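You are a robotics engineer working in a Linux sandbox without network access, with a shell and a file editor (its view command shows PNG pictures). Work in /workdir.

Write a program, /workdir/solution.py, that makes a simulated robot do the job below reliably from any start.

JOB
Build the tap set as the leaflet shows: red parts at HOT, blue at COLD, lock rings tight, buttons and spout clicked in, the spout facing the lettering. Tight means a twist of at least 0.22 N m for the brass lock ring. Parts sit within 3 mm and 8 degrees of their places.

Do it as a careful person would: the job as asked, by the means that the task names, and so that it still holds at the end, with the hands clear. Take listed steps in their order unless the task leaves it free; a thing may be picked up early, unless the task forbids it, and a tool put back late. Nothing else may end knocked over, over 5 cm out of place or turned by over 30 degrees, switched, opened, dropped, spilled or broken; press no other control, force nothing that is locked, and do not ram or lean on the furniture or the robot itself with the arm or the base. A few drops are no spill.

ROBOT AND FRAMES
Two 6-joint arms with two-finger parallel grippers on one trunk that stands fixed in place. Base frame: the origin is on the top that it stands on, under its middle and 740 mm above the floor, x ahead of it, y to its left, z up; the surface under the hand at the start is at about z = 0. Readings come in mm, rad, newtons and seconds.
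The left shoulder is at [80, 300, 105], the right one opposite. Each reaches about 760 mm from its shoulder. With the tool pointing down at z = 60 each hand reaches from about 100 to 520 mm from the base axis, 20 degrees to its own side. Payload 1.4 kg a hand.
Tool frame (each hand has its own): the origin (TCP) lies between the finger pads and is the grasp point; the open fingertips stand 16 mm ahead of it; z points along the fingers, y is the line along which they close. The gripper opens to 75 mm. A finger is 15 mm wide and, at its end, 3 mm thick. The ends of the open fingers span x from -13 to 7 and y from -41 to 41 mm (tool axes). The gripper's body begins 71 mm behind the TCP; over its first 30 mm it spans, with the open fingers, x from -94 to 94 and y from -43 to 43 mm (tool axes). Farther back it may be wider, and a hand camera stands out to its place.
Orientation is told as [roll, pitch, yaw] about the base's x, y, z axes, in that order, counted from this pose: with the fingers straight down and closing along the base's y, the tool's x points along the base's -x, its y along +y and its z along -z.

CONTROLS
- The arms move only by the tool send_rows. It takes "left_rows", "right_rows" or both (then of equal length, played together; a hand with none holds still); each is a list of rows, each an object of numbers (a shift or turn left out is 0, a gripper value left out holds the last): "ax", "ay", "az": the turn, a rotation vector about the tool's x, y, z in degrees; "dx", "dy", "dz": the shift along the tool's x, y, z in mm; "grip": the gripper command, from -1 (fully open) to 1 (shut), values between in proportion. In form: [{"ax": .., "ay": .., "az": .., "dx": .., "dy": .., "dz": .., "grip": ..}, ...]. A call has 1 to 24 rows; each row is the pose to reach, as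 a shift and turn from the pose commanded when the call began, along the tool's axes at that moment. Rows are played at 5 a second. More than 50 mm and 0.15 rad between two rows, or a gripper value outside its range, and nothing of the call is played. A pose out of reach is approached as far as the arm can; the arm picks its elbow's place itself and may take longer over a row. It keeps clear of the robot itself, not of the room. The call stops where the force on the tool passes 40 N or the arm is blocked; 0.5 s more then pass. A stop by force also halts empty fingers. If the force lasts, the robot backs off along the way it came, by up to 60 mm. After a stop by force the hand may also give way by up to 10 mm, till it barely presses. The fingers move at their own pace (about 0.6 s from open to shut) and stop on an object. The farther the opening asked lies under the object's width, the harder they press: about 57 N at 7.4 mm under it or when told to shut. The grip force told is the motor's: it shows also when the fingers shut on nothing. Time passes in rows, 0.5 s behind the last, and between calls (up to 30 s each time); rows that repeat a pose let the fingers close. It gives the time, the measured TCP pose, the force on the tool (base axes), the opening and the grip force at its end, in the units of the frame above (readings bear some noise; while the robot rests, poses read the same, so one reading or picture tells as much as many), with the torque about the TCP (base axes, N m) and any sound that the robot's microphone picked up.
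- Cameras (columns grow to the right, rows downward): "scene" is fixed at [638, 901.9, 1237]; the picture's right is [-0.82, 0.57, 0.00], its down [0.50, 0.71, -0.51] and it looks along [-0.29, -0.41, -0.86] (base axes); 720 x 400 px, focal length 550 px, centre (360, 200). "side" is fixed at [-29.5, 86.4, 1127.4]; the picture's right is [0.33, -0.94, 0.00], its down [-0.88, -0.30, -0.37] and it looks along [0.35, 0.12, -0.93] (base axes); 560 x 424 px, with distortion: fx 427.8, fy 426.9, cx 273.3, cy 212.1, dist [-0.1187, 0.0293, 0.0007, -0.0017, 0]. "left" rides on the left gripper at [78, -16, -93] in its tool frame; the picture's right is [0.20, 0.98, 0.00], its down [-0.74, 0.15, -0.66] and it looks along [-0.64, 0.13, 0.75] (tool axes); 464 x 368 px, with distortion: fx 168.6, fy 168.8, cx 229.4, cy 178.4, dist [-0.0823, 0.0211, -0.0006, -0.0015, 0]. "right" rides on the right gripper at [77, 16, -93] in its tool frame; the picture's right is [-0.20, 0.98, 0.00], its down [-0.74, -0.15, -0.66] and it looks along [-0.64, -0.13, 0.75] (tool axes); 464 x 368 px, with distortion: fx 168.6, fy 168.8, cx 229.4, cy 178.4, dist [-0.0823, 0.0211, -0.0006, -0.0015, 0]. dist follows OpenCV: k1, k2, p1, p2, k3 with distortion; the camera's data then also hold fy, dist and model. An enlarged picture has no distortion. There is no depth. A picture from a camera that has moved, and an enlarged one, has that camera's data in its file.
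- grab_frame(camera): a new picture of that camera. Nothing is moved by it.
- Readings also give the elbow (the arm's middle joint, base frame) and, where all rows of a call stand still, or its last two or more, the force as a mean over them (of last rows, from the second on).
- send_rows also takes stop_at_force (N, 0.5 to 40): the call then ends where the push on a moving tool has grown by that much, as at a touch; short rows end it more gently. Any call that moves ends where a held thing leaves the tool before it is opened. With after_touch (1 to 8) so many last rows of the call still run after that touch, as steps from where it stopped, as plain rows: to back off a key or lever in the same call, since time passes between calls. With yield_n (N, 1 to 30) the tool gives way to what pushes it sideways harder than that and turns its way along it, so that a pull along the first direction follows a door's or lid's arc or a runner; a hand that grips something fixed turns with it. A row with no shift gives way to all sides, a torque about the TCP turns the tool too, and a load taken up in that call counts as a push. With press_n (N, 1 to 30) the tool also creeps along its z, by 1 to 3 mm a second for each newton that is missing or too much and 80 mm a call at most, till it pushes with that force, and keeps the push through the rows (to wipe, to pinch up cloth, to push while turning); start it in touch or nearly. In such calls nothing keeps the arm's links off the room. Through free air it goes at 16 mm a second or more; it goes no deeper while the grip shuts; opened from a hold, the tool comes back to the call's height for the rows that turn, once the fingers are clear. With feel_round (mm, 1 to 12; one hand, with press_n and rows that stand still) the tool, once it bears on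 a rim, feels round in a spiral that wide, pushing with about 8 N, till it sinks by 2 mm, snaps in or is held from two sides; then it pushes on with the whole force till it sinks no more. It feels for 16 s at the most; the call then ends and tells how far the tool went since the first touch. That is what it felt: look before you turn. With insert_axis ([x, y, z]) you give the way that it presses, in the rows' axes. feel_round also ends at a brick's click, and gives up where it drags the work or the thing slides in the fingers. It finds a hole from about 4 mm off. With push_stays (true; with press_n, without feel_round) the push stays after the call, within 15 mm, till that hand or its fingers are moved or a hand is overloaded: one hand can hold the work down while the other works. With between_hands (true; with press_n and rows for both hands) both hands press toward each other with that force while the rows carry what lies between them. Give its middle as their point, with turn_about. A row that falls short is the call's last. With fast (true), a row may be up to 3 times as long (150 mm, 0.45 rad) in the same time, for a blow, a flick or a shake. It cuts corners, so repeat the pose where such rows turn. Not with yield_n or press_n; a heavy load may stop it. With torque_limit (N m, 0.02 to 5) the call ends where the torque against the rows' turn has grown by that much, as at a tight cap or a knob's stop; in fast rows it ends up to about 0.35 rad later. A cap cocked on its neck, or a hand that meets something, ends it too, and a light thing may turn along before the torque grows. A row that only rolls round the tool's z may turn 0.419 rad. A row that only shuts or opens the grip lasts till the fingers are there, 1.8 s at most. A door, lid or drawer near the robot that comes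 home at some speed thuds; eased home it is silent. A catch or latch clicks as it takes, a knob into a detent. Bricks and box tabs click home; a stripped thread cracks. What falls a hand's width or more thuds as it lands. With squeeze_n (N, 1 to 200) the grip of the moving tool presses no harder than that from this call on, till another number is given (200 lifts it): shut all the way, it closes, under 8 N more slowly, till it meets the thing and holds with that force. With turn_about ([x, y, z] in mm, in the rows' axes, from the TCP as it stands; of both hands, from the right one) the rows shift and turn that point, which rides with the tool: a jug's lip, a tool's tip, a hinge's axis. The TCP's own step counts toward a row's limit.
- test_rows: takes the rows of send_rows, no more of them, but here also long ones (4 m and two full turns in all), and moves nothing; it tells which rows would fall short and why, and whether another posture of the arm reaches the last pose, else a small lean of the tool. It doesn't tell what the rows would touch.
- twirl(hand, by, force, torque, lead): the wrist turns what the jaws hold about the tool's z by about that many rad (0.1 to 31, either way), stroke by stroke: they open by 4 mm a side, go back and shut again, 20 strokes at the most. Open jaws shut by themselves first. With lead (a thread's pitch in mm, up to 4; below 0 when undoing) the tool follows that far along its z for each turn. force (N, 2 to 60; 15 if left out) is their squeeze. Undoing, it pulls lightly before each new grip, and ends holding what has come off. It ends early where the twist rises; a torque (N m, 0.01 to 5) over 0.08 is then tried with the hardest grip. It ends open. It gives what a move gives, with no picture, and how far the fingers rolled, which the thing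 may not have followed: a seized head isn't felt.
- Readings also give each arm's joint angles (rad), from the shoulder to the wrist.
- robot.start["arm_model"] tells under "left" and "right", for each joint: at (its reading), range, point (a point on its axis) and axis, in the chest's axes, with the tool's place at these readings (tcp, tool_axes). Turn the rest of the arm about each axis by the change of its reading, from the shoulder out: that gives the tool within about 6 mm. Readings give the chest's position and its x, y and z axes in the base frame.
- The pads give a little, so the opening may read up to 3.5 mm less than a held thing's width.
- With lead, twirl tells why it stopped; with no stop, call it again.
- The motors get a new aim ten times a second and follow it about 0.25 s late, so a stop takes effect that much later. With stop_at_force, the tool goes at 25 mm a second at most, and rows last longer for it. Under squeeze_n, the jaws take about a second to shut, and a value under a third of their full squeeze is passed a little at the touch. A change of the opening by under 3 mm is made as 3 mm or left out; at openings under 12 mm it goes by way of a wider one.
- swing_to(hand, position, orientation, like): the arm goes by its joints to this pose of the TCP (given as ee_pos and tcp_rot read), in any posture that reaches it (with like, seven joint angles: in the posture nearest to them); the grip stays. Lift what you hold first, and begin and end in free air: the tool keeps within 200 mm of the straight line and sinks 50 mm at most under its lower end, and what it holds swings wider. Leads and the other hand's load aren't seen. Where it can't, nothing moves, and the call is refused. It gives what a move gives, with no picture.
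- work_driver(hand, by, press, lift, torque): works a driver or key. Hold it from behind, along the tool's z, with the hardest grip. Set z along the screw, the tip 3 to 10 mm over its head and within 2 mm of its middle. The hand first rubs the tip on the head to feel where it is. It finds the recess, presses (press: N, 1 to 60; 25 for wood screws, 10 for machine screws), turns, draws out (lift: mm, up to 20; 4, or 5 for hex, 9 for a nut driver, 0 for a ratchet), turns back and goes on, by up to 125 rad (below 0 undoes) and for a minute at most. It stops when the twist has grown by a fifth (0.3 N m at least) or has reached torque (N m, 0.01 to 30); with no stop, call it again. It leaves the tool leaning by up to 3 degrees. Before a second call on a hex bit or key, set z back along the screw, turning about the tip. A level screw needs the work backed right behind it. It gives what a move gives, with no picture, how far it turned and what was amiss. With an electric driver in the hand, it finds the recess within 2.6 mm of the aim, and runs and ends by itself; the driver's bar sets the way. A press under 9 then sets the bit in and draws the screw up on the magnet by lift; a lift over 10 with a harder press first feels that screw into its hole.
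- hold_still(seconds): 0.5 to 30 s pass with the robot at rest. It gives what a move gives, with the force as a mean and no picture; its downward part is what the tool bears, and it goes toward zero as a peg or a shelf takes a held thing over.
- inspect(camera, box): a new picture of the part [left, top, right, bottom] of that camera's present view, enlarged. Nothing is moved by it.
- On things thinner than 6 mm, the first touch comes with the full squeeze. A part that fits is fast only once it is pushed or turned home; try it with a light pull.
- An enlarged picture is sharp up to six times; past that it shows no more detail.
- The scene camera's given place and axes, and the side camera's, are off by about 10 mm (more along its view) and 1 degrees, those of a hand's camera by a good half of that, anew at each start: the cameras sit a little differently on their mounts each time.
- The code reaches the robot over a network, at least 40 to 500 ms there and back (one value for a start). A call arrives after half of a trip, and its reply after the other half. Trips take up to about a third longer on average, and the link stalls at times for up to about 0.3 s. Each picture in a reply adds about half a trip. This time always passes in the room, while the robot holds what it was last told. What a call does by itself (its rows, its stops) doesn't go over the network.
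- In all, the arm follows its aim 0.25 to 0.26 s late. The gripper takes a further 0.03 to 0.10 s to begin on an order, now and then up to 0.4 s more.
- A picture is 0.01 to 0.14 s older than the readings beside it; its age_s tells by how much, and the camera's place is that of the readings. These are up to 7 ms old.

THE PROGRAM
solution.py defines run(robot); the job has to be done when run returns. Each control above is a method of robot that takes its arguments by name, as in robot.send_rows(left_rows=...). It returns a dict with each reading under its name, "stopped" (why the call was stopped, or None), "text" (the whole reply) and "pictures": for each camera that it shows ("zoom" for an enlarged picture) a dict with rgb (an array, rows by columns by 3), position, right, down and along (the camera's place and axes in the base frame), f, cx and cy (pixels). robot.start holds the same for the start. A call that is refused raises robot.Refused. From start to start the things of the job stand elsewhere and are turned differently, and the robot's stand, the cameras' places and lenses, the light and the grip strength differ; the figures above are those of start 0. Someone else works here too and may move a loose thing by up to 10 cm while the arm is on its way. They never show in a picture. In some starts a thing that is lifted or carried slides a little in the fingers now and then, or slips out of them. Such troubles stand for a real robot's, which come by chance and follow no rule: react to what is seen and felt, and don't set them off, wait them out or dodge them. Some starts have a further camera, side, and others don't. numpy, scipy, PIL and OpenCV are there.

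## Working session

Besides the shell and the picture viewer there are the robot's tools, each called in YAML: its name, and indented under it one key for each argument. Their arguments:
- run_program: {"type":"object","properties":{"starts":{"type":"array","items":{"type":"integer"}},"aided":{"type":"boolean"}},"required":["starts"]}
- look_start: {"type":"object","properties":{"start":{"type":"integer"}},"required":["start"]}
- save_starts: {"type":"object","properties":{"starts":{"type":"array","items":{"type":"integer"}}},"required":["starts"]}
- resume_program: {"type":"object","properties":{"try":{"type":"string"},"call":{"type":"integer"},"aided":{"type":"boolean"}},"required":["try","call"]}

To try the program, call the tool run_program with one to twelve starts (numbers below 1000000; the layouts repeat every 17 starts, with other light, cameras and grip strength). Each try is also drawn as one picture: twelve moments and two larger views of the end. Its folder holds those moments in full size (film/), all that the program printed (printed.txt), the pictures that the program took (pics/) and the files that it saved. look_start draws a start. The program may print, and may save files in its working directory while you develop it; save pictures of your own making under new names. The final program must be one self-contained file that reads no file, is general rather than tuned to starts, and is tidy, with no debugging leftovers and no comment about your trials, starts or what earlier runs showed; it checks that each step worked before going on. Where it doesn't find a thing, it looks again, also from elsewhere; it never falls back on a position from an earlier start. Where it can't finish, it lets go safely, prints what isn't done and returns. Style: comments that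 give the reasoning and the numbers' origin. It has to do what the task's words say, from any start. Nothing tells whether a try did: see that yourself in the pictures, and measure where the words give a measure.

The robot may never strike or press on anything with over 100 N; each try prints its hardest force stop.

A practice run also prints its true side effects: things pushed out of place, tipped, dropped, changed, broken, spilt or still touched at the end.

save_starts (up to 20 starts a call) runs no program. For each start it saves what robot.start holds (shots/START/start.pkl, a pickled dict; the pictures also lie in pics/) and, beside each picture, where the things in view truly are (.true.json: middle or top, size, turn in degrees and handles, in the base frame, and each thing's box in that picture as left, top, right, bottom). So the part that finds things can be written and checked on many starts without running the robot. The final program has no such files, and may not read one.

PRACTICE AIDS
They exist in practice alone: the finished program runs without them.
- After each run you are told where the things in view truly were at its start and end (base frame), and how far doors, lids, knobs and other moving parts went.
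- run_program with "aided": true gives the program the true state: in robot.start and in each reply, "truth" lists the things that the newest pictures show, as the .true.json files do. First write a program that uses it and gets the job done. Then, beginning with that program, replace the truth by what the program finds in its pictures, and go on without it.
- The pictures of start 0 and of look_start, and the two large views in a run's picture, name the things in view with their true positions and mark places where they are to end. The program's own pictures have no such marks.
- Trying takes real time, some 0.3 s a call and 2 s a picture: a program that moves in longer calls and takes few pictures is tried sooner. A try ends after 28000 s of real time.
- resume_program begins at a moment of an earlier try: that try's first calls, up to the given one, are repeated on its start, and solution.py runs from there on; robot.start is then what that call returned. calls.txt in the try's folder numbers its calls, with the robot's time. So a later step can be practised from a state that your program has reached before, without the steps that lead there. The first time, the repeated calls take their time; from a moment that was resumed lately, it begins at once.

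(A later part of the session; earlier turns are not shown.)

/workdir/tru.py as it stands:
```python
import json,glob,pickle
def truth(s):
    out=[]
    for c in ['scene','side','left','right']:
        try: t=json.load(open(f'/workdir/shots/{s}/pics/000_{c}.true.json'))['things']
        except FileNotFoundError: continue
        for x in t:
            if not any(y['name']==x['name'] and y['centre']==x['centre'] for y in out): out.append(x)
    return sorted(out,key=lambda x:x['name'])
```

View /workdir/runs/002_start2/pics/000_scene.png

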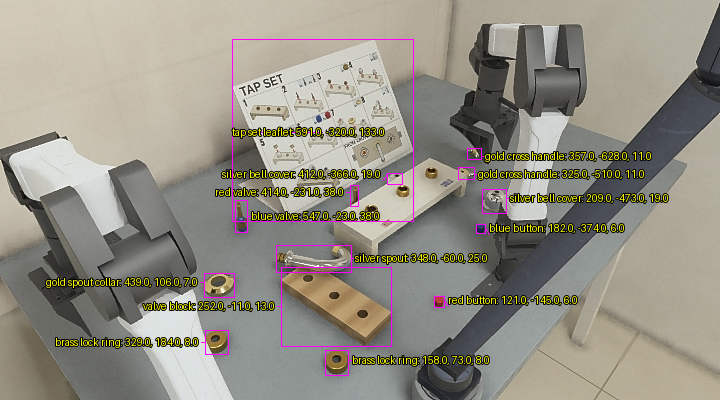

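```bash
cd /workdir; python3 -c "
import cv2,numpy as np
ims=[cv2.imread(f'shots/{i}/pics/000_side.png') for i in range(17)]
print([im.shape for im in ims])
s=ims[0:6]
cv2.imwrite(f'view/sides0.png',np.vstack([np.hstack(s[0:3]),np.hstack(s[3:6])]))
import json
for i in range(17):
    for c in ['scene','side']:
        j=json.load(open(f'shots/{i}/pics/000_{c}.json')); print(i,c,j['position'],j['along'],j['f'],j.get('dist'))
"
```

```text
[(424, 560, 3), (424, 560, 3), (424, 560, 3), (424, 560, 3), (424, 560, 3), (424, 560, 3), (424, 560, 3), (424, 560, 3), (424, 560, 3), (424, 560, 3), (424, 560, 3), (424, 560, 3), (424, 560, 3), (424, 560, 3), (424, 560, 3), (424, 560, 3), (424, 560, 3)]
0 scene [638.0, 901.9, 1237.0] [-0.2901, -0.4137, -0.8629] 549.5 None
0 side [-29.5, 86.4, 1127.4] [0.3524, 0.1223, -0.9278] 427.8 [-0.1187, 0.0293, 0.0007, -0.0017, 0]
1 scene [596.1, -828.0, 885.9] [-0.2564, 0.5438, -0.7991] 363.7 None
1 side [-830.5, 1140.9, 650.8] [0.6524, -0.7045, -0.2795] 513.8 [-0.1187, 0.0293, 0.0007, -0.0017, 0]
2 scene [-217.4, 413.8, 691.0] [0.554, -0.5811, -0.5962] 507.3 None
2 side [620.2, 440.9, 839.0] [-0.3088, -0.5834, -0.7512] 438.1 [-0.1187, 0.0293, 0.0007, -0.0017, 0]
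3 scene [106.5, 1703.5, 1001.5] [0.0578, -0.8257, -0.5612] 549.5 None
3 side [153.8, 1044.6, 646.9] [0.0283, -0.7626, -0.6462] 432.9 [-0.1187, 0.0293, 0.0007, -0.0017, 0]
4 scene [-211.0, -883.0, 722.3] [0.5067, 0.5982, -0.6208] 465.4 None
4 side [660.6, 408.9, 815.2] [-0.3972, -0.5409, -0.7414] 425.1 [-0.1187, 0.0293, 0.0007, -0.0017, 0]
5 scene [-387.0, 237.6, 767.7] [0.6124, -0.4019, -0.6807] 549.5 None
5 side [-98.5, -258.8, 1105.2] [0.3638, 0.0406, -0.9306] 462.4 [-0.1187, 0.0293, 0.0007, -0.0017, 0]
6 scene [-415.2, -729.0, 690.7] [0.6338, 0.5012, -0.5891] 475.5 None
6 side [-383.6, 1620.1, 1333.0] [0.2775, -0.7867, -0.5514] 513.8 [-0.1187, 0.0293, 0.0007, -0.0017, 0]
7 scene [662.5, 250.5, 923.6] [-0.4032, -0.303, -0.8635] 422.0 None
7 side [-10.3, 452.8, 929.1] [0.224, -0.5317, -0.8168] 465.4 [-0.1187, 0.0293, 0.0007, -0.0017, 0]
8 scene [646.8, 628.0, 681.7] [-0.4312, -0.6317, -0.6442] 420.5 None
8 side [-406.5, 1618.9, 1314.4] [0.3668, -0.7544, -0.5445] 513.8 [-0.1187, 0.0293, 0.0007, -0.0017, 0]
9 scene [-214.7, -513.5, 926.6] [0.4681, 0.4009, -0.7875] 516.2 None
9 side [-59.8, 720.5, 1109.6] [0.211, -0.6259, -0.7508] 513.8 [-0.1187, 0.0293, 0.0007, -0.0017, 0]
10 scene [-200.8, 805.6, 989.5] [0.372, -0.6636, -0.649] 549.5 None
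10 side [-77.6, -856.4, 870.0] [0.3116, 0.6118, -0.7271] 391.8 [-0.1187, 0.0293, 0.0007, -0.0017, 0]
11 scene [616.9, -728.8, 1003.9] [-0.2872, 0.3983, -0.8711] 349.3 None
11 side [-154.2, -517.5, 1493.5] [0.2974, 0.186, -0.9365] 513.8 [-0.1187, 0.0293, 0.0007, -0.0017, 0]
12 scene [-214.0, -234.3, 1437.4] [0.3379, 0.0287, -0.9407] 549.5 None
12 side [-322.7, 399.1, 727.4] [0.5884, -0.5167, -0.622] 489.9 [-0.1187, 0.0293, 0.0007, -0.0017, 0]
13 scene [171.0, -878.7, 1158.7] [0.1077, 0.5859, -0.8032] 531.0 None
13 side [75.9, -77.4, 1066.0] [0.2084, 0.0152, -0.9779] 472.3 [-0.1187, 0.0293, 0.0007, -0.0017, 0]
14 scene [-70.7, -170.8, 1040.8] [0.3812, 0.1081, -0.9181] 549.5 None
14 side [672.9, -645.1, 803.2] [-0.4016, 0.5299, -0.7469] 386.8 [-0.1187, 0.0293, 0.0007, -0.0017, 0]
15 scene [-113.1, 401.2, 988.9] [0.2073, -0.4608, -0.8629] 474.5 None
15 side [-365.6, -600.5, 989.6] [0.4232, 0.3987, -0.8136] 414.2 [-0.1187, 0.0293, 0.0007, -0.0017, 0]
16 scene [130.3, -721.3, 905.0] [0.1804, 0.543, -0.8201] 343.0 None
16 side [-301.4, 809.1, 887.1] [0.4817, -0.6678, -0.5675] 513.8 [-0.1187, 0.0293, 0.0007, -0.0017, 0]
```

View /workdir/view/sides0.png

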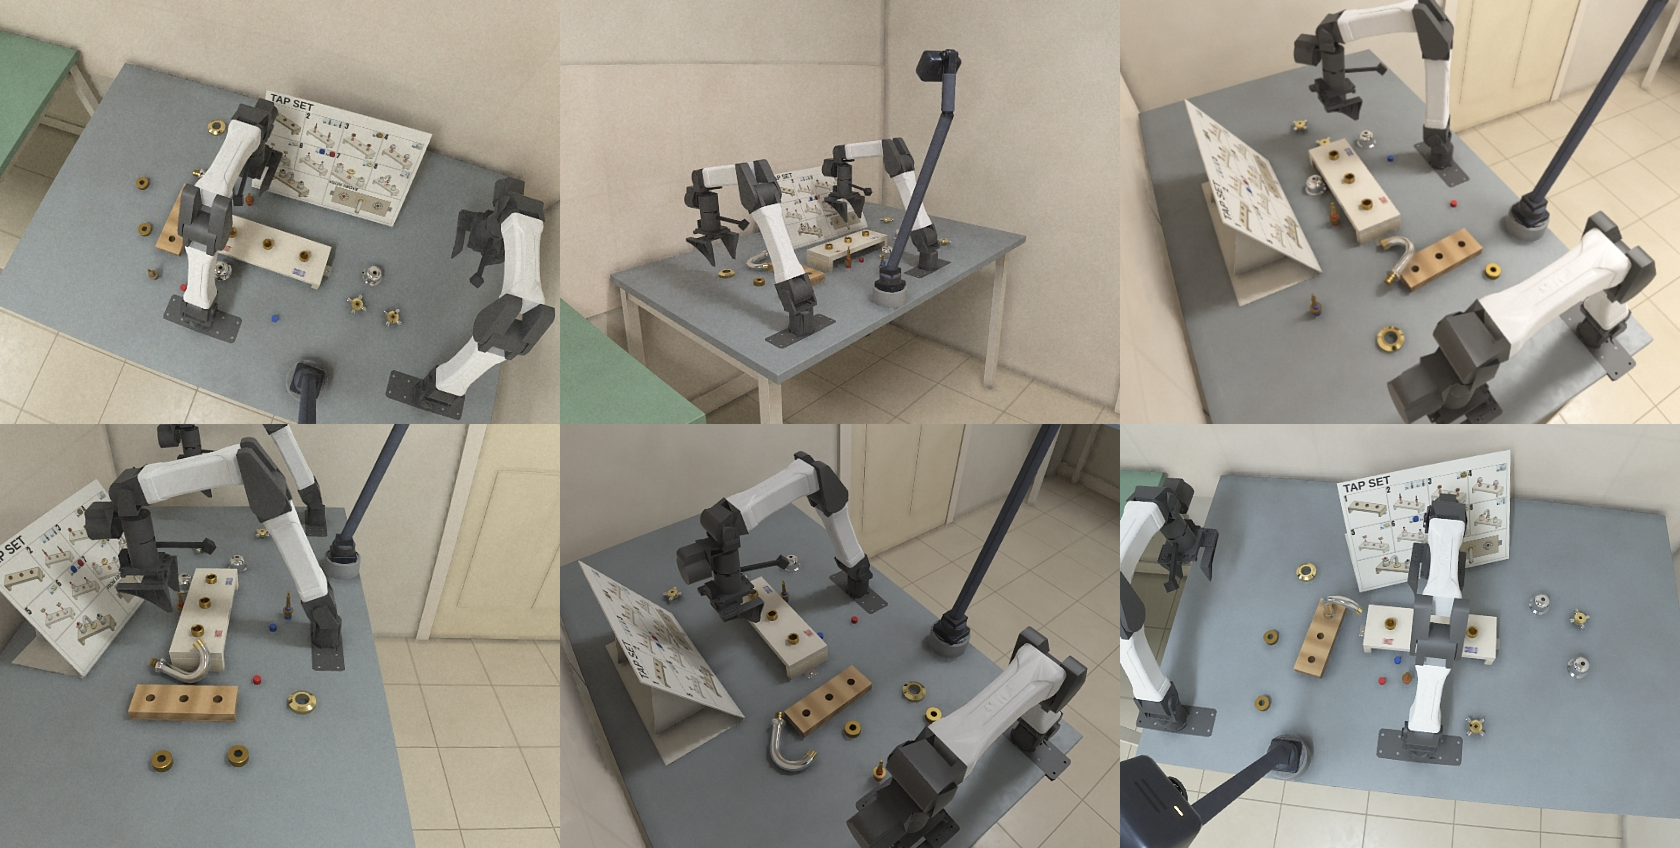

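```bash
cd /workdir; cat > solution.py <<'E'
import os, sys, time
def run(robot):
    print(os.getcwd(), os.listdir('.'), sys.version, os.cpu_count())
    print(os.path.exists('/workdir/tru.py'))
    print([k for k in dir(robot) if not k.startswith('_')])
    print(robot.start.keys())
    print(robot.start.get('truth'))
    r = robot.inspect(camera='scene', box=[230,35,420,225]); print(r['text']); print({k:(v if k!='rgb' else v.shape) for k,v in r['pictures']['zoom'].items()})
    for box in ([235,60,325,150],[310,40,400,130],[250,120,340,210],[330,100,420,190],[330,150,480,260],[260,230,400,350]):
        r = robot.inspect(camera='scene', box=box)
        print(r['pictures']['zoom']['rgb'].shape, r['text'])
    r = robot.grab_frame(camera='right'); print(r['text'], r.keys())
E
```

```text
(no output)
```

run_program:
  starts: [2]
  aided: true

```text
start 2: the program ran to its end; ended at 1 s after 8 calls; force stops 0; side effects: none; picture: runs/003_start2/film.png
truly, at the start (base frame, mm): red valve middle [414.0, -231.0, 38.0], turned 102.0 degrees; silver bell cover middle [412.0, -366.0, 19.0], turned 167.0 degrees; gold cross handle middle [357.0, -628.0, 11.0], turned -65.0 degrees; blue valve middle [547.0, -23.0, 38.0], turned 53.0 degrees; silver bell cover middle [209.0, -473.0, 19.0], turned -22.0 degrees; gold cross handle middle [325.0, -510.0, 11.0], turned 129.0 degrees; gold spout collar middle [439.0, 106.0, 7.0], turned 33.0 degrees; brass lock ring middle [158.0, 73.0, 8.0], turned 178.0 degrees; red button middle [121.0, -145.0, 6.0], turned -156.0 degrees; brass lock ring middle [329.0, 184.0, 8.0], turned -18.0 degrees; blue button middle [182.0, -374.0, 6.0], turned 32.0 degrees; silver spout middle [348.0, -60.0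, 25.0], turned -60.0 degrees; valve block middle [252.0, -11.0, 13.0], turned -86.0 degrees; tap set leaflet middle [591.0, -320.0, 133.0], turned -91.0 degrees
truly, at the end (base frame, mm): red valve middle [414.0, -231.0, 38.0], turned 102.0 degrees; silver bell cover middle [412.0, -366.0, 19.0], turned 167.0 degrees; gold cross handle middle [357.0, -628.0, 11.0], turned -65.0 degrees; blue valve middle [547.0, -23.0, 38.0], turned 53.0 degrees; silver bell cover middle [209.0, -473.0, 19.0], turned -22.0 degrees; gold cross handle middle [325.0, -510.0, 11.0], turned 129.0 degrees; gold spout collar middle [439.0, 106.0, 7.0], turned 33.0 degrees; brass lock ring middle [158.0, 73.0, 8.0], turned 178.0 degrees; red button middle [121.0, -145.0, 6.0], turned -156.0 degrees; brass lock ring middle [329.0, 184.0, 8.0], turned -18.0 degrees; blue button middle [182.0, -374.0, 6.0], turned 32.0 degrees; silver spout middle [348.0, -60.0, 25.0], turned -60.0 degrees; valve block middle [252.0, -11.0, 13.0], turned -86.0 degrees; tap set leaflet middle [591.0, -320.0, 133.0], turned -91.0 degrees
, 'size': [54.0, 54.0, 38.0], 'yaw': 167.0, 'tilt': 0, 'foot_top_z': [0.0, 38.0]}, {'name': 'gold cross handle', 'centre': [357.0, -628.0, 11.0], 'size': [57.0, 57.0, 22.0], 'yaw': -65.0, 'tilt': 0, 'foot_top_z': [0.0, 22.0]}, {'name': 'blue valve', 'centre': [547.0, -23.0, 38.0], 'size': [25.0, 25.0, 76.0], 'yaw': 53.0, 'tilt': 0, 'foot_top_z': [0.0, 76.0]}, {'name': 'silver bell cover', 'centre': [209.0, -473.0, 19.0], 'size': [54.0, 54.0, 38.0], 'yaw': -22.0, 'tilt': 0, 'foot_top_z': [0.0, 38.0]}, {'name': 'gold cross handle', 'centre': [325.0, -510.0, 11.0], 'size': [57.0, 57.0, 22.0], 'yaw': 129.0, 'tilt': 0, 'foot_top_z': [0.0, 22.0]}, {'name': 'gold spout collar', 'centre':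 [439.0, 106.0, 7.0], 'size': [54.0, 54.0, 14.0], 'yaw': 33.0, 'tilt': 0, 'foot_top_z': [0.0, 14.0]}, {'name': 'brass lock ring', 'centre': [158.0, 73.0, 8.0], 'size': [36.0, 36.0, 16.0], 'yaw': 178.0, 'tilt': 0, 'foot_top_z': [0.0, 16.0]}, {'name': 'red button', 'centre': [121.0, -145.0, 6.0], 'size': [17.0, 17.0, 12.0], 'yaw': -156.0, 'tilt': 0, 'foot_top_z': [0.0, 13.0]}, {'name': 'brass lock ring', 'centre': [329.0, 184.0, 8.0], 'size': [36.0, 36.0, 16.0], 'yaw': -18.0, 'tilt': 0, 'foot_top_z': [0.0, 16.0]}, {'name': 'blue button', 'centre': [182.0, -374.0, 6.0], 'size': [17.0, 17.0, 12.0], 'yaw': 32.0, 'tilt': 0, 'foot_top_z': [0.0, 13.0]}, {'name': 'silver spout', 'centre': [348.0, -60.0, 25.0], 'size': [33.0, 108.0, 133.0], 'yaw': -60.0, 'tilt': 89, 'foot_top_z': [-9.0, 59.0]}, {'name': 'valve block', 'centre': [252.0, -11.0, 13.0], 'size': [70.0, 200.0, 26.0], 'yaw': -86.0, 'tilt': 0, 'foot_top_z': [0.0, 26.0]}, {'name': 'tap set leaflet', 'centre': [591.0, -320.0, 133.0], 'size': [420.0, 193.0, 265.0], 'yaw': -91.0, 'tilt': 0, 'foot_top_z': [0.0, 265.0]}]
2.11 times; it has an f, cx and cy of its own
{'position': array([-217.4,  413.8,  691. ]), 'right': array([-0.7238, -0.6901,  0.    ]), 'down': array([-0.4114,  0.4315, -0.8028]), 'along': array([ 0.554 , -0.5811, -0.5962]), 'f': 1067.9, 'cx': 433.7, 'cy': 347.4, 'age_s': 0.023, 'rgb': (400, 720, 3)}
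(400, 720, 3) 4.44 times; it has an f, cx and cy of its own
(400, 720, 3) 4.44 times; it has an f, cx and cy of its own
(400, 720, 3) 4.44 times; it has an f, cx and cy of its own
(400, 720, 3) 4.44 times; it has an f, cx and cy of its own
(400, 720, 3) 3.64 times; it has an f, cx and cy of its own
(400, 720, 3) 3.33 times; it has an f, cx and cy of its own
taken dict_keys(['stopped', 'text', 'taken', 'truth', 'pictures'])
```

```bash
cd /workdir; ls -R runs/003_start2; head -c 900 runs/003_start2/printed.txt; cat runs/003_start2/calls.txt; cd runs/003_start2/pics; python3 -c "
import cv2,numpy as np,glob
f=sorted(glob.glob('*zoom*.png')); print(f)
ims=[cv2.imread(x) for x in f]
cv2.imwrite('/workdir/view/a.png',np.vstack([np.hstack(ims[1:3]),np.hstack(ims[3:5]),np.hstack(ims[5:7])]))
"
```

```text
runs/003_start2:
calls.txt
film
film.png
pics
printed.txt
solution.py

runs/003_start2/film:
00_0s.png
01_0s.png
02_0s.png
03_0s.png
04_0s.png
05_0s.png
06_1s.png
07_1s.png
08_1s.png
09_1s.png
10_1s.png
11_1s.png

runs/003_start2/pics:
000_left.json
000_left.png
000_right.json
000_right.png
000_scene.json
000_scene.png
000_side.json
000_side.png
001_zoom.json
001_zoom.png
002_zoom.json
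002_zoom.png
003_zoom.json
003_zoom.png
004_zoom.json
004_zoom.png
005_zoom.json
005_zoom.png
006_zoom.json
006_zoom.png
007_zoom.json
007_zoom.png
008_right.json
008_right.png
/workdir/runs/003_start2 ['.link', 'solution.py', 'printed.txt', 'pics'] 3.13.15 (main, Aug  5 2026, 12:25:43) [GCC 15.3.0] 2
True
['Refused', 'start']
dict_keys(['stopped', 'text', 'clock', 'left_ee_pos', 'left_tcp_rot', 'left_ft_force', 'left_torque', 'left_opening', 'left_grip_force', 'left_joint angles', 'left_elbow', 'right_ee_pos', 'right_tcp_rot', 'right_ft_force', 'right_torque', 'right_opening', 'right_grip_force', 'right_joint angles', 'right_elbow', 'chest position', 'chest axes', 'truth', 'pictures', 'arm_model'])
[{'name': 'red valve', 'centre': [414.0, -231.0, 38.0], 'size': [25.0, 25.0, 76.0], 'yaw': 102.0, 'tilt': 0, 'foot_top_z': [0.0, 76.0]}, {'name': 'silver bell cover', 'centre': [412.0, -366.0, 19.0], 'size': [54.0, 54.0, 38.0], 'yaw': 167.0, 'tilt': 0, 'foot_top_z': [0.0, 38.0]}, {'name': 'gold cross handle', 'centre': [357.0, -628.0, 11.0], 'size': [57.0, 57.0, 22.1 0.1 s inspect
2 0.2 s inspect
3 0.3 s inspect
4 0.5 s inspect
5 0.7 s inspect
6 0.8 s inspect
7 1.0 s inspect
8 1.2 s grab_frame
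['001_zoom.png', '002_zoom.png', '003_zoom.png', '004_zoom.png', '005_zoom.png', '006_zoom.png', '007_zoom.png']
```

View /workdir/view/a.png

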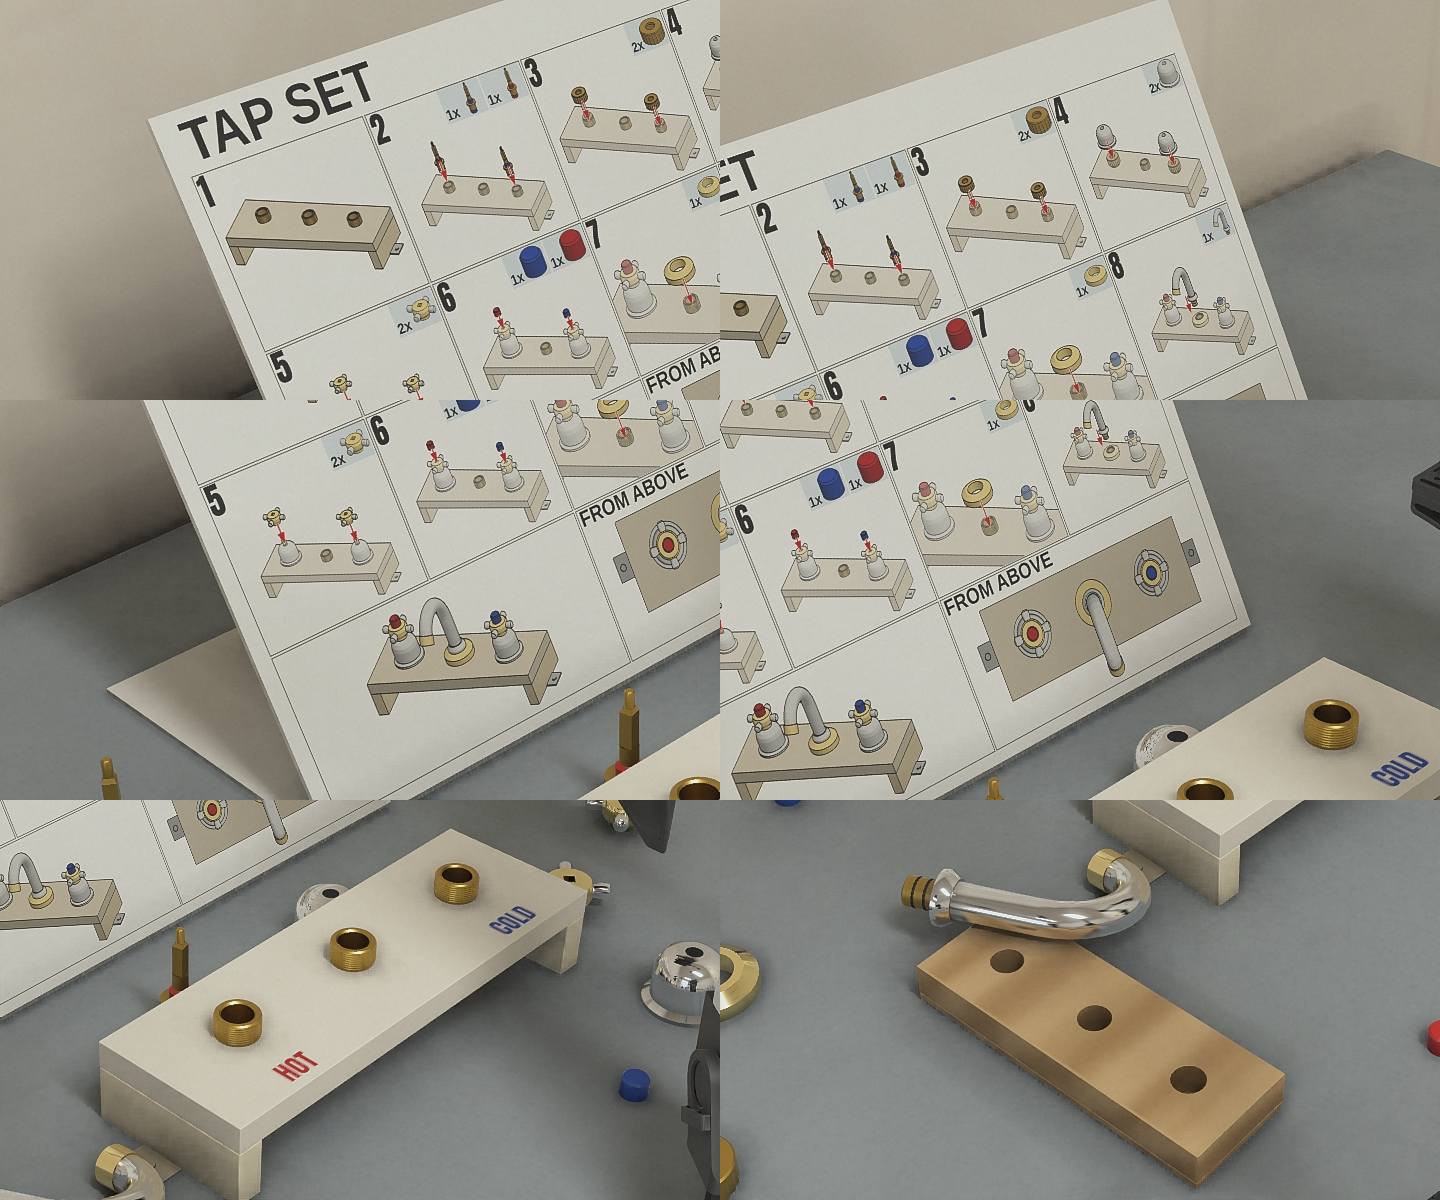

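```bash
cd /workdir; pip list 2>/dev/null | head -50; which gcc g++ cc; mkdir -p dev; cat > dev/kin.py <<'E'
import numpy as np
from scipy.spatial.transform import Rotation as Rot
R0=np.diag([-1.,1,-1])
def rpy2R(r): return Rot.from_euler('xyz',r).as_matrix()@R0
def R2rpy(R): return Rot.from_matrix(R@R0.T).as_euler('xyz')
class Kin:
    def __init__(s,m,chest):
        k=[0,1,3,4,5,6]
        s.at=np.array(m['at'])[k]; s.rng=np.array(m['range'])[k]
        s.pt=np.array(m['point'])[k]+chest; s.ax=np.array(m['axis'])[k]; s.ax/=np.linalg.norm(s.ax,axis=1)[:,None]
        s.tcp=np.array(m['tcp'])+chest; s.R=Rot.from_matrix(np.array(m['tool_axes']).T).as_matrix()
    def fk(s,q,full=False):
        R=np.eye(3);t=np.zeros(3);P=[];A=[]
        for i in range(6):
            P.append(R@s.pt[i]+t);A.append(R@s.ax[i])
            r=Rot.from_rotvec(s.ax[i]*(q[i]-s.at[i])).as_matrix()
            t=t+R@(s.pt[i]-r@s.pt[i]);R=R@r
        p=R@s.tcp+t
        return (p,R@s.R,np.array(P),np.array(A)) if full else (p,R@s.R)
    def ik(s,p,R,q0=None,margin=0.0):
        q=(s.at if q0 is None else q0).copy()
        for it in range(60):
            pp,RR,P,A=s.fk(q,True)
            e=np.r_[p-pp,200*Rot.from_matrix(R@RR.T).as_rotvec()]
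            if np.linalg.norm(e)<0.05: break
            J=np.vstack([np.cross(A,pp-P).T,200*A.T])
            dq=np.linalg.solve(J.T@J+25*np.eye(6),J.T@e)
            dq*=min(1,0.4/np.abs(dq).max())
            q=np.clip(q+dq,s.rng[:,0]+margin,s.rng[:,1]-margin)
        return q,np.linalg.norm(e)
E
python3 -c "
import sys;sys.path.insert(0,'dev')
from kin import *
import pickle
d=pickle.load(open('shots/0/start.pkl','rb'))
K=Kin(d['arm_model']['right'],np.array(d['chest position']))
print(K.fk(K.at,True)); print(rpy2R(d['right_tcp_rot']))
for s in (2,4):
  d2=pickle.load(open(f'shots/{s}/start.pkl','rb'))
  q=np.array(d2['right_joint angles'])[[0,1,3,4,5,6]];p,R=K.fk(q);print(p,R2rpy(R),d2['right_ee_pos'],d2['right_tcp_rot'])
for pitch in (10,5,0,-5,-10,-20,-30,-45,-60):
  print('pitch',pitch)
  for z in (10,40,80,120,150,180,210,250,300):
    ok=[r for r in range(40,760,10) if K.ik(np.array([60+r,-300,z]),rpy2R([0,np.radians(pitch),0]))[1]<0.5]
    print('   z',z,(min(ok),max(ok)) if ok else None,end='')
  print()
"
```

```text
(array([ 396.9, -296.4,  125.7]), array([[-0.99965582,  0.00271602, -0.02609332],
       [ 0.00258419,  0.99998374,  0.00508445],
       [ 0.0261067 ,  0.00501527, -0.99964658]]), array([[  60. , -300.1,   64.1],
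       [  80. , -299.9,  105. ],
       [ 196. , -299.1,  342.2],
       [ 447.2, -297.3,  364.7],
       [ 484.7, -297.1,  289.7],
       [ 444.3, -297.2,  255.5]]), array([[ 0.        ,  0.        ,  1.        ],
       [-0.00709982,  0.9999748 ,  0.        ],
       [-0.00709982,  0.9999748 ,  0.        ],
       [-0.00709982,  0.9999748 ,  0.        ],
       [-0.9996341 , -0.00710024,  0.02610089],
       [-0.02610121,  0.00510024, -0.99964629]]))
[[-0.99966002  0.00212996 -0.02598669]
 [ 0.00199932  0.99998524  0.00505196]
 [ 0.02599707  0.00499829 -0.99964952]]
[ 242.36002402 -495.14872979  120.16819354] [-6.76850923e-03 -4.13454509e-06 -6.15269210e-03] [242.6, -494.9, 120.5] [-0.009, -0.002, -0.005]
[ 398.77094568 -296.40848422  127.47472093] [ 0.00459205  0.01968683 -0.00514409] [398.6, -296.1, 127.6] [0.005, 0.019, -0.004]
pitch 10
   z 10 (40, 410)   z 40 (40, 400)   z 80 (40, 360)   z 120 (70, 300)   z 150 None   z 180 None   z 210 None   z 250 None   z 300 None
pitch 5
   z 10 (40, 440)   z 40 (40, 420)   z 80 (40, 390)   z 120 (70, 350)   z 150 (130, 280)   z 180 None   z 210 None   z 250 None   z 300 None
pitch 0
   z 10 (40, 460)   z 40 (40, 450)   z 80 (40, 430)   z 120 (60, 390)   z 150 (100, 340)   z 180 (210, 240)   z 210 None   z 250 None   z 300 None
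pitch -5
   z 10 (40, 490)   z 40 (40, 480)   z 80 (40, 450)   z 120 (60, 420)   z 150 (90, 390)   z 180 (150, 330)   z 210 None   z 250 None   z 300 None
pitch -10
   z 10 (40, 510)   z 40 (40, 500)   z 80 (40, 480)   z 120 (50, 450)   z 150 (80, 430)   z 180 (120, 390)   z 210 (190, 310)   z 250 None   z 300 None
pitch -20
   z 10 (40, 550)   z 40 (40, 540)   z 80 (40, 530)   z 120 (50, 510)   z 150 (60, 490)   z 180 (90, 460)   z 210 (120, 430)   z 250 (200, 350)   z 300 None
pitch -30
   z 10 (60, 600)   z 40 (40, 590)   z 80 (40, 570)   z 120 (40, 550)   z 150 (50, 530)   z 180 (70, 510)   z 210 (90, 490)   z 250 (130, 450)   z 300 (230, 350)
pitch -45
   z 10 (130, 660)   z 40 (120, 650)   z 80 (90, 640)   z 120 (40, 620)   z 150 (40, 610)   z 180 (50, 590)   z 210 (60, 570)   z 250 (70, 540)   z 300 (110, 490)
pitch -60
   z 10 (270, 710)   z 40 (180, 710)   z 80 (170, 700)   z 120 (140, 690)   z 150 (110, 680)   z 180 (60, 660)   z 210 (40, 650)   z 250 (40, 620)   z 300 (50, 580)which: no gcc in (/usr/local/sbin:/usr/local/bin:/usr/sbin:/usr/bin:/sbin:/bin)
which: no g++ in (/usr/local/sbin:/usr/local/bin:/usr/sbin:/usr/bin:/sbin:/bin)
which: no cc in (/usr/local/sbin:/usr/local/bin:/usr/sbin:/usr/bin:/sbin:/bin)
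```

```bash
cd /workdir; python3 -c "
import importlib.util,pkgutil
print(sorted(m.name for m in pkgutil.iter_modules() if not m.name.startswith('_') and 'site-packages' in str(getattr(m.module_finder,'path',''))))
"; cat > solution.py <<'E'
import os, sys, time
import numpy as np
def run(robot):
    def T(name,**k):
        t=time.time(); r=getattr(robot,name)(**k); print('==',name,k if len(str(k))<300 else '', 'real %.2f'%(time.time()-t), list(r.get('pictures',{}).keys())); print(r['text']); print([x for x in r if x not in robot.start]); return r
    T('send_rows',left_rows=[dict(dz=-20),dict(dz=-40)])
    T('send_rows',left_rows=[dict(dx=40),dict(dx=80),dict(dx=80),dict(dx=80)])
    T('hold_still',seconds=0.5)
    T('send_rows',left_rows=[dict(dz=40,grip=0)],right_rows=[dict(dz=-10)])
    T('test_rows',left_rows=[dict(dz=-200)])
    T('swing_to',hand='left',position=[300,200,200],orientation=[0,-0.3,0])
    T('grab_frame',camera='left')
    T('grab_frame',camera='scene')
    r=T('inspect',camera='left',box=[100,50,300,200]); print({k:(v if k!='rgb' else v.shape) for k,v in r['pictures']['zoom'].items()})
    T('inspect',camera='left',box=[0,0,464,368])
    T('inspect',camera='left',box=[0,0,60,50])
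    T('send_rows',left_rows=[dict(grip=1)],squeeze_n=10)
    T('send_rows',left_rows=[dict(grip=-1)])
    T('twirl',hand='left',by=2.0)
    try: T('send_rows',left_rows=[dict(dx=1)],pictures=False)
    except Exception as e: print(repr(e))
E
```

```text
['OpenGL', 'PIL', 'absl', 'etils', 'fsspec', 'glfw', 'importlib_resources', 'mujoco', 'numpy', 'scipy', 'typing_extensions', 'zipp']
```

run_program:
  starts: [2]

```text
start 2: the program ran to its end; ended at 18 s after 15 calls; force stops 0; side effects: none; picture: runs/004_start2/film.png
truly, at the start (base frame, mm): red valve middle [414.0, -231.0, 38.0], turned 102.0 degrees; silver bell cover middle [412.0, -366.0, 19.0], turned 167.0 degrees; gold cross handle middle [357.0, -628.0, 11.0], turned -65.0 degrees; blue valve middle [547.0, -23.0, 38.0], turned 53.0 degrees; silver bell cover middle [209.0, -473.0, 19.0], turned -22.0 degrees; gold cross handle middle [325.0, -510.0, 11.0], turned 129.0 degrees; gold spout collar middle [439.0, 106.0, 7.0], turned 33.0 degrees; brass lock ring middle [158.0, 73.0, 8.0], turned 178.0 degrees; red button middle [121.0, -145.0, 6.0], turned -156.0 degrees; brass lock ring middle [329.0, 184.0, 8.0], turned -18.0 degrees; blue button middle [182.0, -374.0, 6.0], turned 32.0 degrees; silver spout middle [348.0, -60.0, 25.0], turned -60.0 degrees; valve block middle [252.0, -11.0, 13.0], turned -86.0 degrees; tap set leaflet middle [591.0, -320.0, 133.0], turned -91.0 degrees
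truly, at the end (base frame, mm): red valve middle [414.0, -231.0, 38.0], turned 102.0 degrees; silver bell cover middle [412.0, -366.0, 19.0], turned 167.0 degrees; gold cross handle middle [357.0, -628.0, 11.0], turned -65.0 degrees; blue valve middle [547.0, -23.0, 38.0], turned 53.0 degrees; silver bell cover middle [209.0, -473.0, 19.0], turned -22.0 degrees; gold cross handle middle [325.0, -510.0, 11.0], turned 129.0 degrees; gold spout collar middle [439.0, 106.0, 7.0], turned 33.0 degrees; brass lock ring middle [158.0, 73.0, 8.0], turned 178.0 degrees; red button middle [121.0, -145.0, 6.0], turned -156.0 degrees; brass lock ring middle [329.0, 184.0, 8.0], turned -18.0 degrees; blue button middle [182.0, -374.0, 6.0], turned 32.0 degrees; silver spout middle [348.0, -60.0, 25.0], turned -60.0 degrees; valve block middle [252.0, -11.0, 13.0], turned -86.0 degrees; tap set leaflet middle [591.0, -320.0, 133.0], turned -91.0 degrees
eft_joint angles: [0.403, -0.101, 0.0, 1.616, 1.354, 1.684, 0.387]
left_elbow: [54.0, 303.0, 368.0]
right_ee_pos: [241.6, -494.0, 128.0]
right_tcp_rot: [-0.003, 0.003, -0.005]
right_ft_force: [-1.0, -0.1, -0.7]
right_mean force: [-0.66, 0.57, -1.43]
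right_torque: [-0.02, 0.01, -0.03]
right_opening: 75.1
right_grip_force: 0.1
right_joint angles: [-0.709, 0.098, 0.0, 1.712, 1.332, 1.576, -0.703]
right_elbow: [95.0, -329.9, 368.1]
left joints allow a turn about the tool's z of: [2.618, -1.745]
chest position: [-0.2, 0.1, 104.9]
chest axes: [[1.0, 0.0, 0.0], [0.0, 1.0, 0.0], [0.0, 0.0, 1.0]]
['left_mean force', 'right_mean force', "left joints allow a turn about the tool's z of"]
== twirl {'hand': 'left', 'by': 2.0} real 1.65 []
clock: 17.4
left_ee_pos: [299.8, 200.4, 198.6]
left_tcp_rot: [0.002, -0.295, 0.001]
left_ft_force: [0.5, -0.4, 0.1]
left_mean force: [0.76, 0.03, 0.45]
left_torque: [0.02, 0.04, -0.02]
left_opening: 0.0
left_grip_force: 43.9
left_joint angles: [0.403, -0.101, 0.0, 1.614, 1.358, 1.686, 0.389]
left_elbow: [54.0, 303.0, 368.0]
right_ee_pos: [241.8, -494.2, 128.2]
right_tcp_rot: [-0.005, 0.003, -0.005]
right_ft_force: [0.6, 0.8, -0.8]
right_mean force: [-0.81, 0.61, -1.13]
right_torque: [0.01, -0.01, -0.01]
right_opening: 75.1
right_grip_force: 0.0
right_joint angles: [-0.709, 0.098, 0.0, 1.712, 1.332, 1.576, -0.703]
right_elbow: [95.0, -329.9, 368.1]
chest position: [-0.2, 0.1, 104.9]
chest axes: [[1.0, 0.0, 0.0], [0.0, 1.0, 0.0], [0.0, 0.0, 1.0]]
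fingers rolled: 0.0
strokes: 0
stopped: the jaws are shut, and hold nothing
['left_mean force', 'right_mean force', 'fingers rolled', 'strokes']
== send_rows {'left_rows': [{'dx': 1}], 'pictures': False} real 0.34 []
clock: 18.2
left_ee_pos: [299.7, 200.3, 198.7]
left_tcp_rot: [0.002, -0.295, 0.001]
left_ft_force: [1.6, -0.5, 0.9]
left_torque: [0.02, 0.03, 0.0]
left_opening: 0.0
left_grip_force: 43.6
left_joint angles: [0.405, -0.103, 0.0, 1.614, 1.358, 1.688, 0.389]
left_elbow: [54.0, 303.0, 368.0]
right_ee_pos: [241.7, -494.5, 128.3]
right_tcp_rot: [-0.005, 0.003, -0.005]
right_ft_force: [-0.3, 1.4, -1.6]
right_torque: [0.01, -0.05, 0.01]
right_opening: 75.1
right_grip_force: 0.1
right_joint angles: [-0.709, 0.098, 0.0, 1.712, 1.332, 1.576, -0.703]
right_elbow: [95.0, -329.9, 368.1]
left joints allow a turn about the tool's z of: [2.618, -1.745]
chest position: [-0.2, 0.1, 104.9]
chest axes: [[1.0, 0.0, 0.0], [0.0, 1.0, 0.0], [0.0, 0.0, 1.0]]
["left joints allow a turn about the tool's z of"]
```

```bash
cd /workdir; grep -v -E "^(right_|chest|left_elbow)" runs/004_start2/printed.txt; cat runs/004_start2/calls.txt; ls runs/004_start2/pics
```

```text
== send_rows {'left_rows': [{'dz': -20}, {'dz': -40}]} real 0.32 []
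clock: 1.0
left_ee_pos: [395.3, 295.9, 150.7]
left_tcp_rot: [-0.005, 0.01, 0.0]
left_ft_force: [-4.9, 0.5, -2.1]
left_torque: [-0.01, -0.05, -0.01]
left_opening: 75.1
left_grip_force: 0.1
left_joint angles: [0.009, 0.449, 0.0, 1.175, 1.531, 1.564, 0.009]
left hand out of reach, approached as far as the arm can: row 2 (row 2: joint 4 at its end (1 is at the shoulder); short by 7.0 mm and 0.0 rad)
left joints allow a turn about the tool's z of: [2.094, -2.094]
['left hand out of reach, approached as far as the arm can', "left joints allow a turn about the tool's z of"]
== send_rows {'left_rows': [{'dx': 40}, {'dx': 80}, {'dx': 80}, {'dx': 80}]} real 0.34 []
clock: 2.4
left_ee_pos: [318.8, 296.2, 149.7]
left_tcp_rot: [-0.005, 0.021, 0.002]
left_ft_force: [1.7, -0.6, 1.7]
left_mean force: [2.38, -0.09, 1.88]
left_torque: [0.06, 0.03, 0.01]
left_opening: 75.1
left_grip_force: 0.0
left_joint angles: [0.009, 0.14, 0.0, 1.581, 1.442, 1.564, 0.01]
left joints allow a turn about the tool's z of: [2.094, -2.094]
['left_mean force', 'right_mean force', "left joints allow a turn about the tool's z of"]
== hold_still {'seconds': 0.5} real 0.26 []
clock: 3.5
left_ee_pos: [318.7, 296.2, 149.7]
left_tcp_rot: [-0.005, 0.023, 0.002]
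left_ft_force: [2.1, -0.8, 1.3]
left_mean force: [2.22, -0.24, 1.58]
left_torque: [-0.01, 0.0, 0.06]
left_opening: 75.1
left_grip_force: 0.0
left_joint angles: [0.009, 0.14, 0.0, 1.581, 1.442, 1.564, 0.01]
['left_mean force', 'right_mean force']
== send_rows {'left_rows': [{'dz': 40, 'grip': 0}], 'right_rows': [{'dz': -10}]} real 0.34 []
clock: 4.8
left_ee_pos: [317.0, 295.9, 109.0]
left_tcp_rot: [-0.003, 0.023, 0.0]
left_ft_force: [3.3, -0.4, 1.5]
left_torque: [0.02, 0.01, 0.0]
left_opening: 38.0
left_grip_force: 0.0
left_joint angles: [0.01, 0.133, 0.0, 1.752, 1.279, 1.567, 0.01]
left joints allow a turn about the tool's z of: [2.094, -2.094]
right joints allow a turn about the tool's z of: [2.967, -1.396]
["left joints allow a turn about the tool's z of", "right joints allow a turn about the tool's z of"]
== test_rows {'left_rows': [{'dz': -200}]} real 0.08 []
left hand would fall short: row 1 (row 1: joint 4 at its end (1 is at the shoulder); short by 136.0 mm and 0.0 rad; no clear posture reaches the last pose from here)
['left hand would fall short']
== swing_to {'hand': 'left', 'position': [300, 200, 200], 'orientation': [0, -0.3, 0]} real 0.35 []
clock: 5.9
left_ee_pos: [301.0, 199.4, 196.9]
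left_tcp_rot: [-0.004, -0.293, -0.004]
left_ft_force: [-0.4, 0.8, -2.2]
left_torque: [-0.05, -0.06, 0.03]
left_opening: 38.0
left_grip_force: 0.1
left_joint angles: [0.403, -0.098, 0.0, 1.618, 1.349, 1.681, 0.386]
[]
== grab_frame {'camera': 'left'} real 0.63 ['left']
taken
['taken']
== grab_frame {'camera': 'scene'} real 0.46 ['scene']
taken
['taken']
== inspect {'camera': 'left', 'box': [100, 50, 300, 200]} real 0.32 ['zoom']
2.17 times; it has an f, cx and cy of its own
['2.17 times; it has an f, cx and cy of its own']
{'position': array([201. , 184.6, 263.7]), 'right': array([-0.191 ,  0.9797, -0.0612]), 'down': array([0.5171, 0.1534, 0.8421]), 'along': array([ 0.8343,  0.1292, -0.5359]), 'f': 366.4, 'cx': 301.2, 'cy': 311.8, 'age_s': 0.043, 'rgb': (374, 464, 3)}
== inspect {'camera': 'left', 'box': [0, 0, 464, 368]} real 0.34 ['zoom']
0.92 times; it has an f, cx and cy of its own
['0.92 times; it has an f, cx and cy of its own']
== inspect {'camera': 'left', 'box': [0, 0, 60, 50]} real 0.35 ['zoom']
6.79 times; it has an f, cx and cy of its own
['6.79 times; it has an f, cx and cy of its own']
== send_rows {'left_rows': [{'grip': 1}], 'squeeze_n': 10} real 0.65 []
clock: 9.6
left_ee_pos: [300.4, 200.5, 197.8]
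left_tcp_rot: [0.0, -0.293, 0.0]
left_ft_force: [0.6, -1.3, 0.1]
left_mean force: [0.58, -0.09, -0.56]
left_torque: [-0.02, -0.02, -0.01]
left_opening: 0.0
left_grip_force: 32.6
left_joint angles: [0.401, -0.099, 0.0, 1.616, 1.354, 1.684, 0.387]
left joints allow a turn about the tool's z of: [2.618, -1.745]
['left_mean force', 'right_mean force', "left joints allow a turn about the tool's z of"]
== send_rows {'left_rows': [{'grip': -1}]} real 0.30 []
clock: 10.8
left_ee_pos: [300.3, 200.2, 198.0]
left_tcp_rot: [0.0, -0.293, -0.002]
left_ft_force: [0.2, -0.7, -0.6]
left_mean force: [0.78, -0.49, 0.14]
left_torque: [-0.01, 0.02, 0.02]
left_opening: 75.1
left_grip_force: 0.1
left_joint angles: [0.403, -0.101, 0.0, 1.616, 1.354, 1.684, 0.387]
left joints allow a turn about the tool's z of: [2.618, -1.745]
['left_mean force', 'right_mean force', "left joints allow a turn about the tool's z of"]
== twirl {'hand': 'left', 'by': 2.0} real 1.65 []
clock: 17.4
left_ee_pos: [299.8, 200.4, 198.6]
left_tcp_rot: [0.002, -0.295, 0.001]
left_ft_force: [0.5, -0.4, 0.1]
left_mean force: [0.76, 0.03, 0.45]
left_torque: [0.02, 0.04, -0.02]
left_opening: 0.0
left_grip_force: 43.9
left_joint angles: [0.403, -0.101, 0.0, 1.614, 1.358, 1.686, 0.389]
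fingers rolled: 0.0
strokes: 0
stopped: the jaws are shut, and hold nothing
['left_mean force', 'right_mean force', 'fingers rolled', 'strokes']
== send_rows {'left_rows': [{'dx': 1}], 'pictures': False} real 0.34 []
clock: 18.2
left_ee_pos: [299.7, 200.3, 198.7]
left_tcp_rot: [0.002, -0.295, 0.001]
left_ft_force: [1.6, -0.5, 0.9]
left_torque: [0.02, 0.03, 0.0]
left_opening: 0.0
left_grip_force: 43.6
left_joint angles: [0.405, -0.103, 0.0, 1.614, 1.358, 1.688, 0.389]
left joints allow a turn about the tool's z of: [2.618, -1.745]
["left joints allow a turn about the tool's z of"]
1 1.0 s send_rows
2 2.4 s send_rows
3 3.5 s hold_still
4 4.8 s send_rows
5 4.9 s test_rows
6 5.9 s swing_to
7 6.0 s grab_frame
8 6.2 s grab_frame
9 6.3 s inspect
10 6.4 s inspect
11 6.5 s inspect
12 9.6 s send_rows
13 10.8 s send_rows
14 17.4 s twirl
15 18.2 s send_rows
000_left.json
000_left.png
000_right.json
000_right.png
000_scene.json
000_scene.png
000_side.json
000_side.png
008_left.json
008_left.png
009_scene.json
009_scene.png
010_zoom.json
010_zoom.png
011_zoom.json
011_zoom.png
012_zoom.json
012_zoom.png
```

```bash
cd /workdir; cat > dev/lib0.py <<'E'
import numpy as np, cv2, pickle
from kin import *
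class Cam:
    def __init__(s,p):
        s.rgb=p.get('rgb'); s.o=np.array(p['position'],float)
        s.R=Rot.from_matrix(np.array([p['right'],p['down'],p['along']],float).T).as_matrix()
        s.K=np.array([[p['f'],0,p['cx']],[0,p.get('fy',p['f']),p['cy']],[0,0,1.]]); s.d=np.array(p.get('dist',[0]*5),float)
    def proj(s,P):
        P=np.asarray(P,float); X=(P.reshape(-1,3)-s.o)@s.R
        uv=cv2.projectPoints(X,np.zeros(3),np.zeros(3),s.K,s.d)[0].reshape(-1,2)
        return uv.reshape(P.shape[:-1]+(2,))
    def ray(s,uv):
        uv=np.asarray(uv,float); n=cv2.undistortPoints(uv.reshape(-1,1,2),s.K,s.d).reshape(-1,2)
        d=np.c_[n,np.ones(len(n))]@s.R.T
        return (d/np.linalg.norm(d,axis=1)[:,None]).reshape(uv.shape[:-1]+(3,))
    def onz(s,uv,z):
        d=s.ray(uv); return s.o+d*((z-s.o[2])/d[...,2])[...,None]
class Bot:
    def __init__(s,robot):
        s.r=robot; s.s=dict(robot.start); s.shots=[]
        import pickle
        am=robot.start.get('arm_model') or pickle.load(open('/workdir/shots/0/start.pkl','rb'))['arm_model']
        s.K={h:Kin(am[h],np.array([0,0,105.])) for h in ('left','right')}
    def call(s,name,**k):
        r=getattr(s.r,name)(**k); s.s.update({a:b for a,b in r.items() if a!='pictures'}); s.last=r
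        if r.get('stopped'): print('  stopped:',name,r['stopped'])
        for a in r:
            if 'out of reach' in a: print('  ',a,r[a])
        return r
    def pose(s,h): return np.array(s.s[h+'_ee_pos']),rpy2R(s.s[h+'_tcp_rot'])
    def q(s,h): return np.array(s.s[h+'_joint angles'])[[0,1,3,4,5,6]]
    def move(s,h,p,R=None,grip=None,step=40,hold=1,**k):
        p0,Ra=s.pose(h); R=Ra if R is None else R; p=np.array(p,float)
        d=Ra.T@(p-p0); w=Rot.from_matrix(Ra.T@R).as_rotvec()
        n=int(max(1,np.ceil(np.linalg.norm(d)/step),np.ceil(np.linalg.norm(w)/0.14)))
        rows=[]
        for i in list(range(1,n+1))+[n]*hold:
            a=np.degrees(w*i/n); b=d*i/n
            row=dict(ax=a[0],ay=a[1],az=a[2],dx=b[0],dy=b[1],dz=b[2])
            if grip is not None: row['grip']=grip
            rows.append({x:float(y) for x,y in row.items()})
        if len(rows)>24:
            s.call('send_rows',**{h+'_rows':rows[:20]},**k); return s.move(h,p,R,grip,step,hold,**k)
        return s.call('send_rows',**{h+'_rows':rows},**k)
    def grab(s,c):
        r=s.call('grab_frame',camera=c); return Cam(r['pictures'][c])
    def zoom(s,c,cam,P,half):
        u=cam.proj(P); d=np.linalg.norm(np.array(P)-cam.o); H,W=cam.rgb.shape[:2]
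        a=cam.proj(np.array(P)+cam.R[:,0]*half)-u; r=np.linalg.norm(a)
        box=[max(0,u[0]-r),max(0,u[1]-r*H/W),min(W,u[0]+r),min(H,u[1]+r*H/W)]
        r=s.call('inspect',camera=c,box=[int(round(x)) for x in box]); return Cam(r['pictures']['zoom'])
def Rt(yaw=0,pitch=0,spin=0):
    "tool leaning outward by pitch (deg) toward heading yaw, spun about the vertical"
    return Rot.from_euler('z',yaw,degrees=True).as_matrix()@Rot.from_euler('y',-pitch,degrees=True).as_matrix()@R0@Rot.from_euler('z',-spin,degrees=True).as_matrix()
BASE={'left':np.array([60.,300]),'right':np.array([60.,-300])}
E
cat > solution.py <<'E'
import sys; sys.path.insert(0,'/workdir/dev')
from lib0 import *
def run(robot):
    b=Bot(robot); T=robot.start['truth']
    for h in BASE:
        p,R=b.pose(h); b.move(h,[300,p[1],190],Rt(0,15))
    seen=set()
    for t in T:
        if t['name'] in ('tap set leaflet',): continue
        if t['name'] in seen: continue
        seen.add(t['name'])
        c=np.array(t['centre']); h='left' if c[1]>0 else 'right'
        d=c[:2]-BASE[h]; yaw=np.degrees(np.arctan2(d[1],d[0])); u=np.r_[d/np.linalg.norm(d),0]
        for k,(back,z,pitch) in enumerate([(-40,130,5),(70,110,10)]):
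            p=np.r_[c[:2],z]-u*back
            if np.linalg.norm(p[:2]-BASE[h])>420: p[:2]=BASE[h]+u[:2]*420
            if np.linalg.norm(p[:2]-BASE[h])<110: p[:2]=BASE[h]+u[:2]*110
            if k==0:
                p0,_=b.pose(h); b.move(h,[p0[0],p0[1],170]); b.move(h,[p[0],p[1],170],Rt(yaw,15))
            b.move(h,p,Rt(yaw,pitch))
            cam=b.grab(h)
            try: z=b.zoom(h,cam,c,max(t['size'])*0.75+10)
            except Exception as e: print(e); continue
            cv2.imwrite(f"z_{t['name'].replace(' ','_')}_{k}.png",z.rgb[...,::-1])
        for h in BASE:
            p0,_=b.pose(h)
            if abs(p0[1])<250: b.move(h,[p0[0],p0[1],175]); b.move(h,[300,BASE[h][1],190],Rt(0,15))
E
```

```text
(no output)
```

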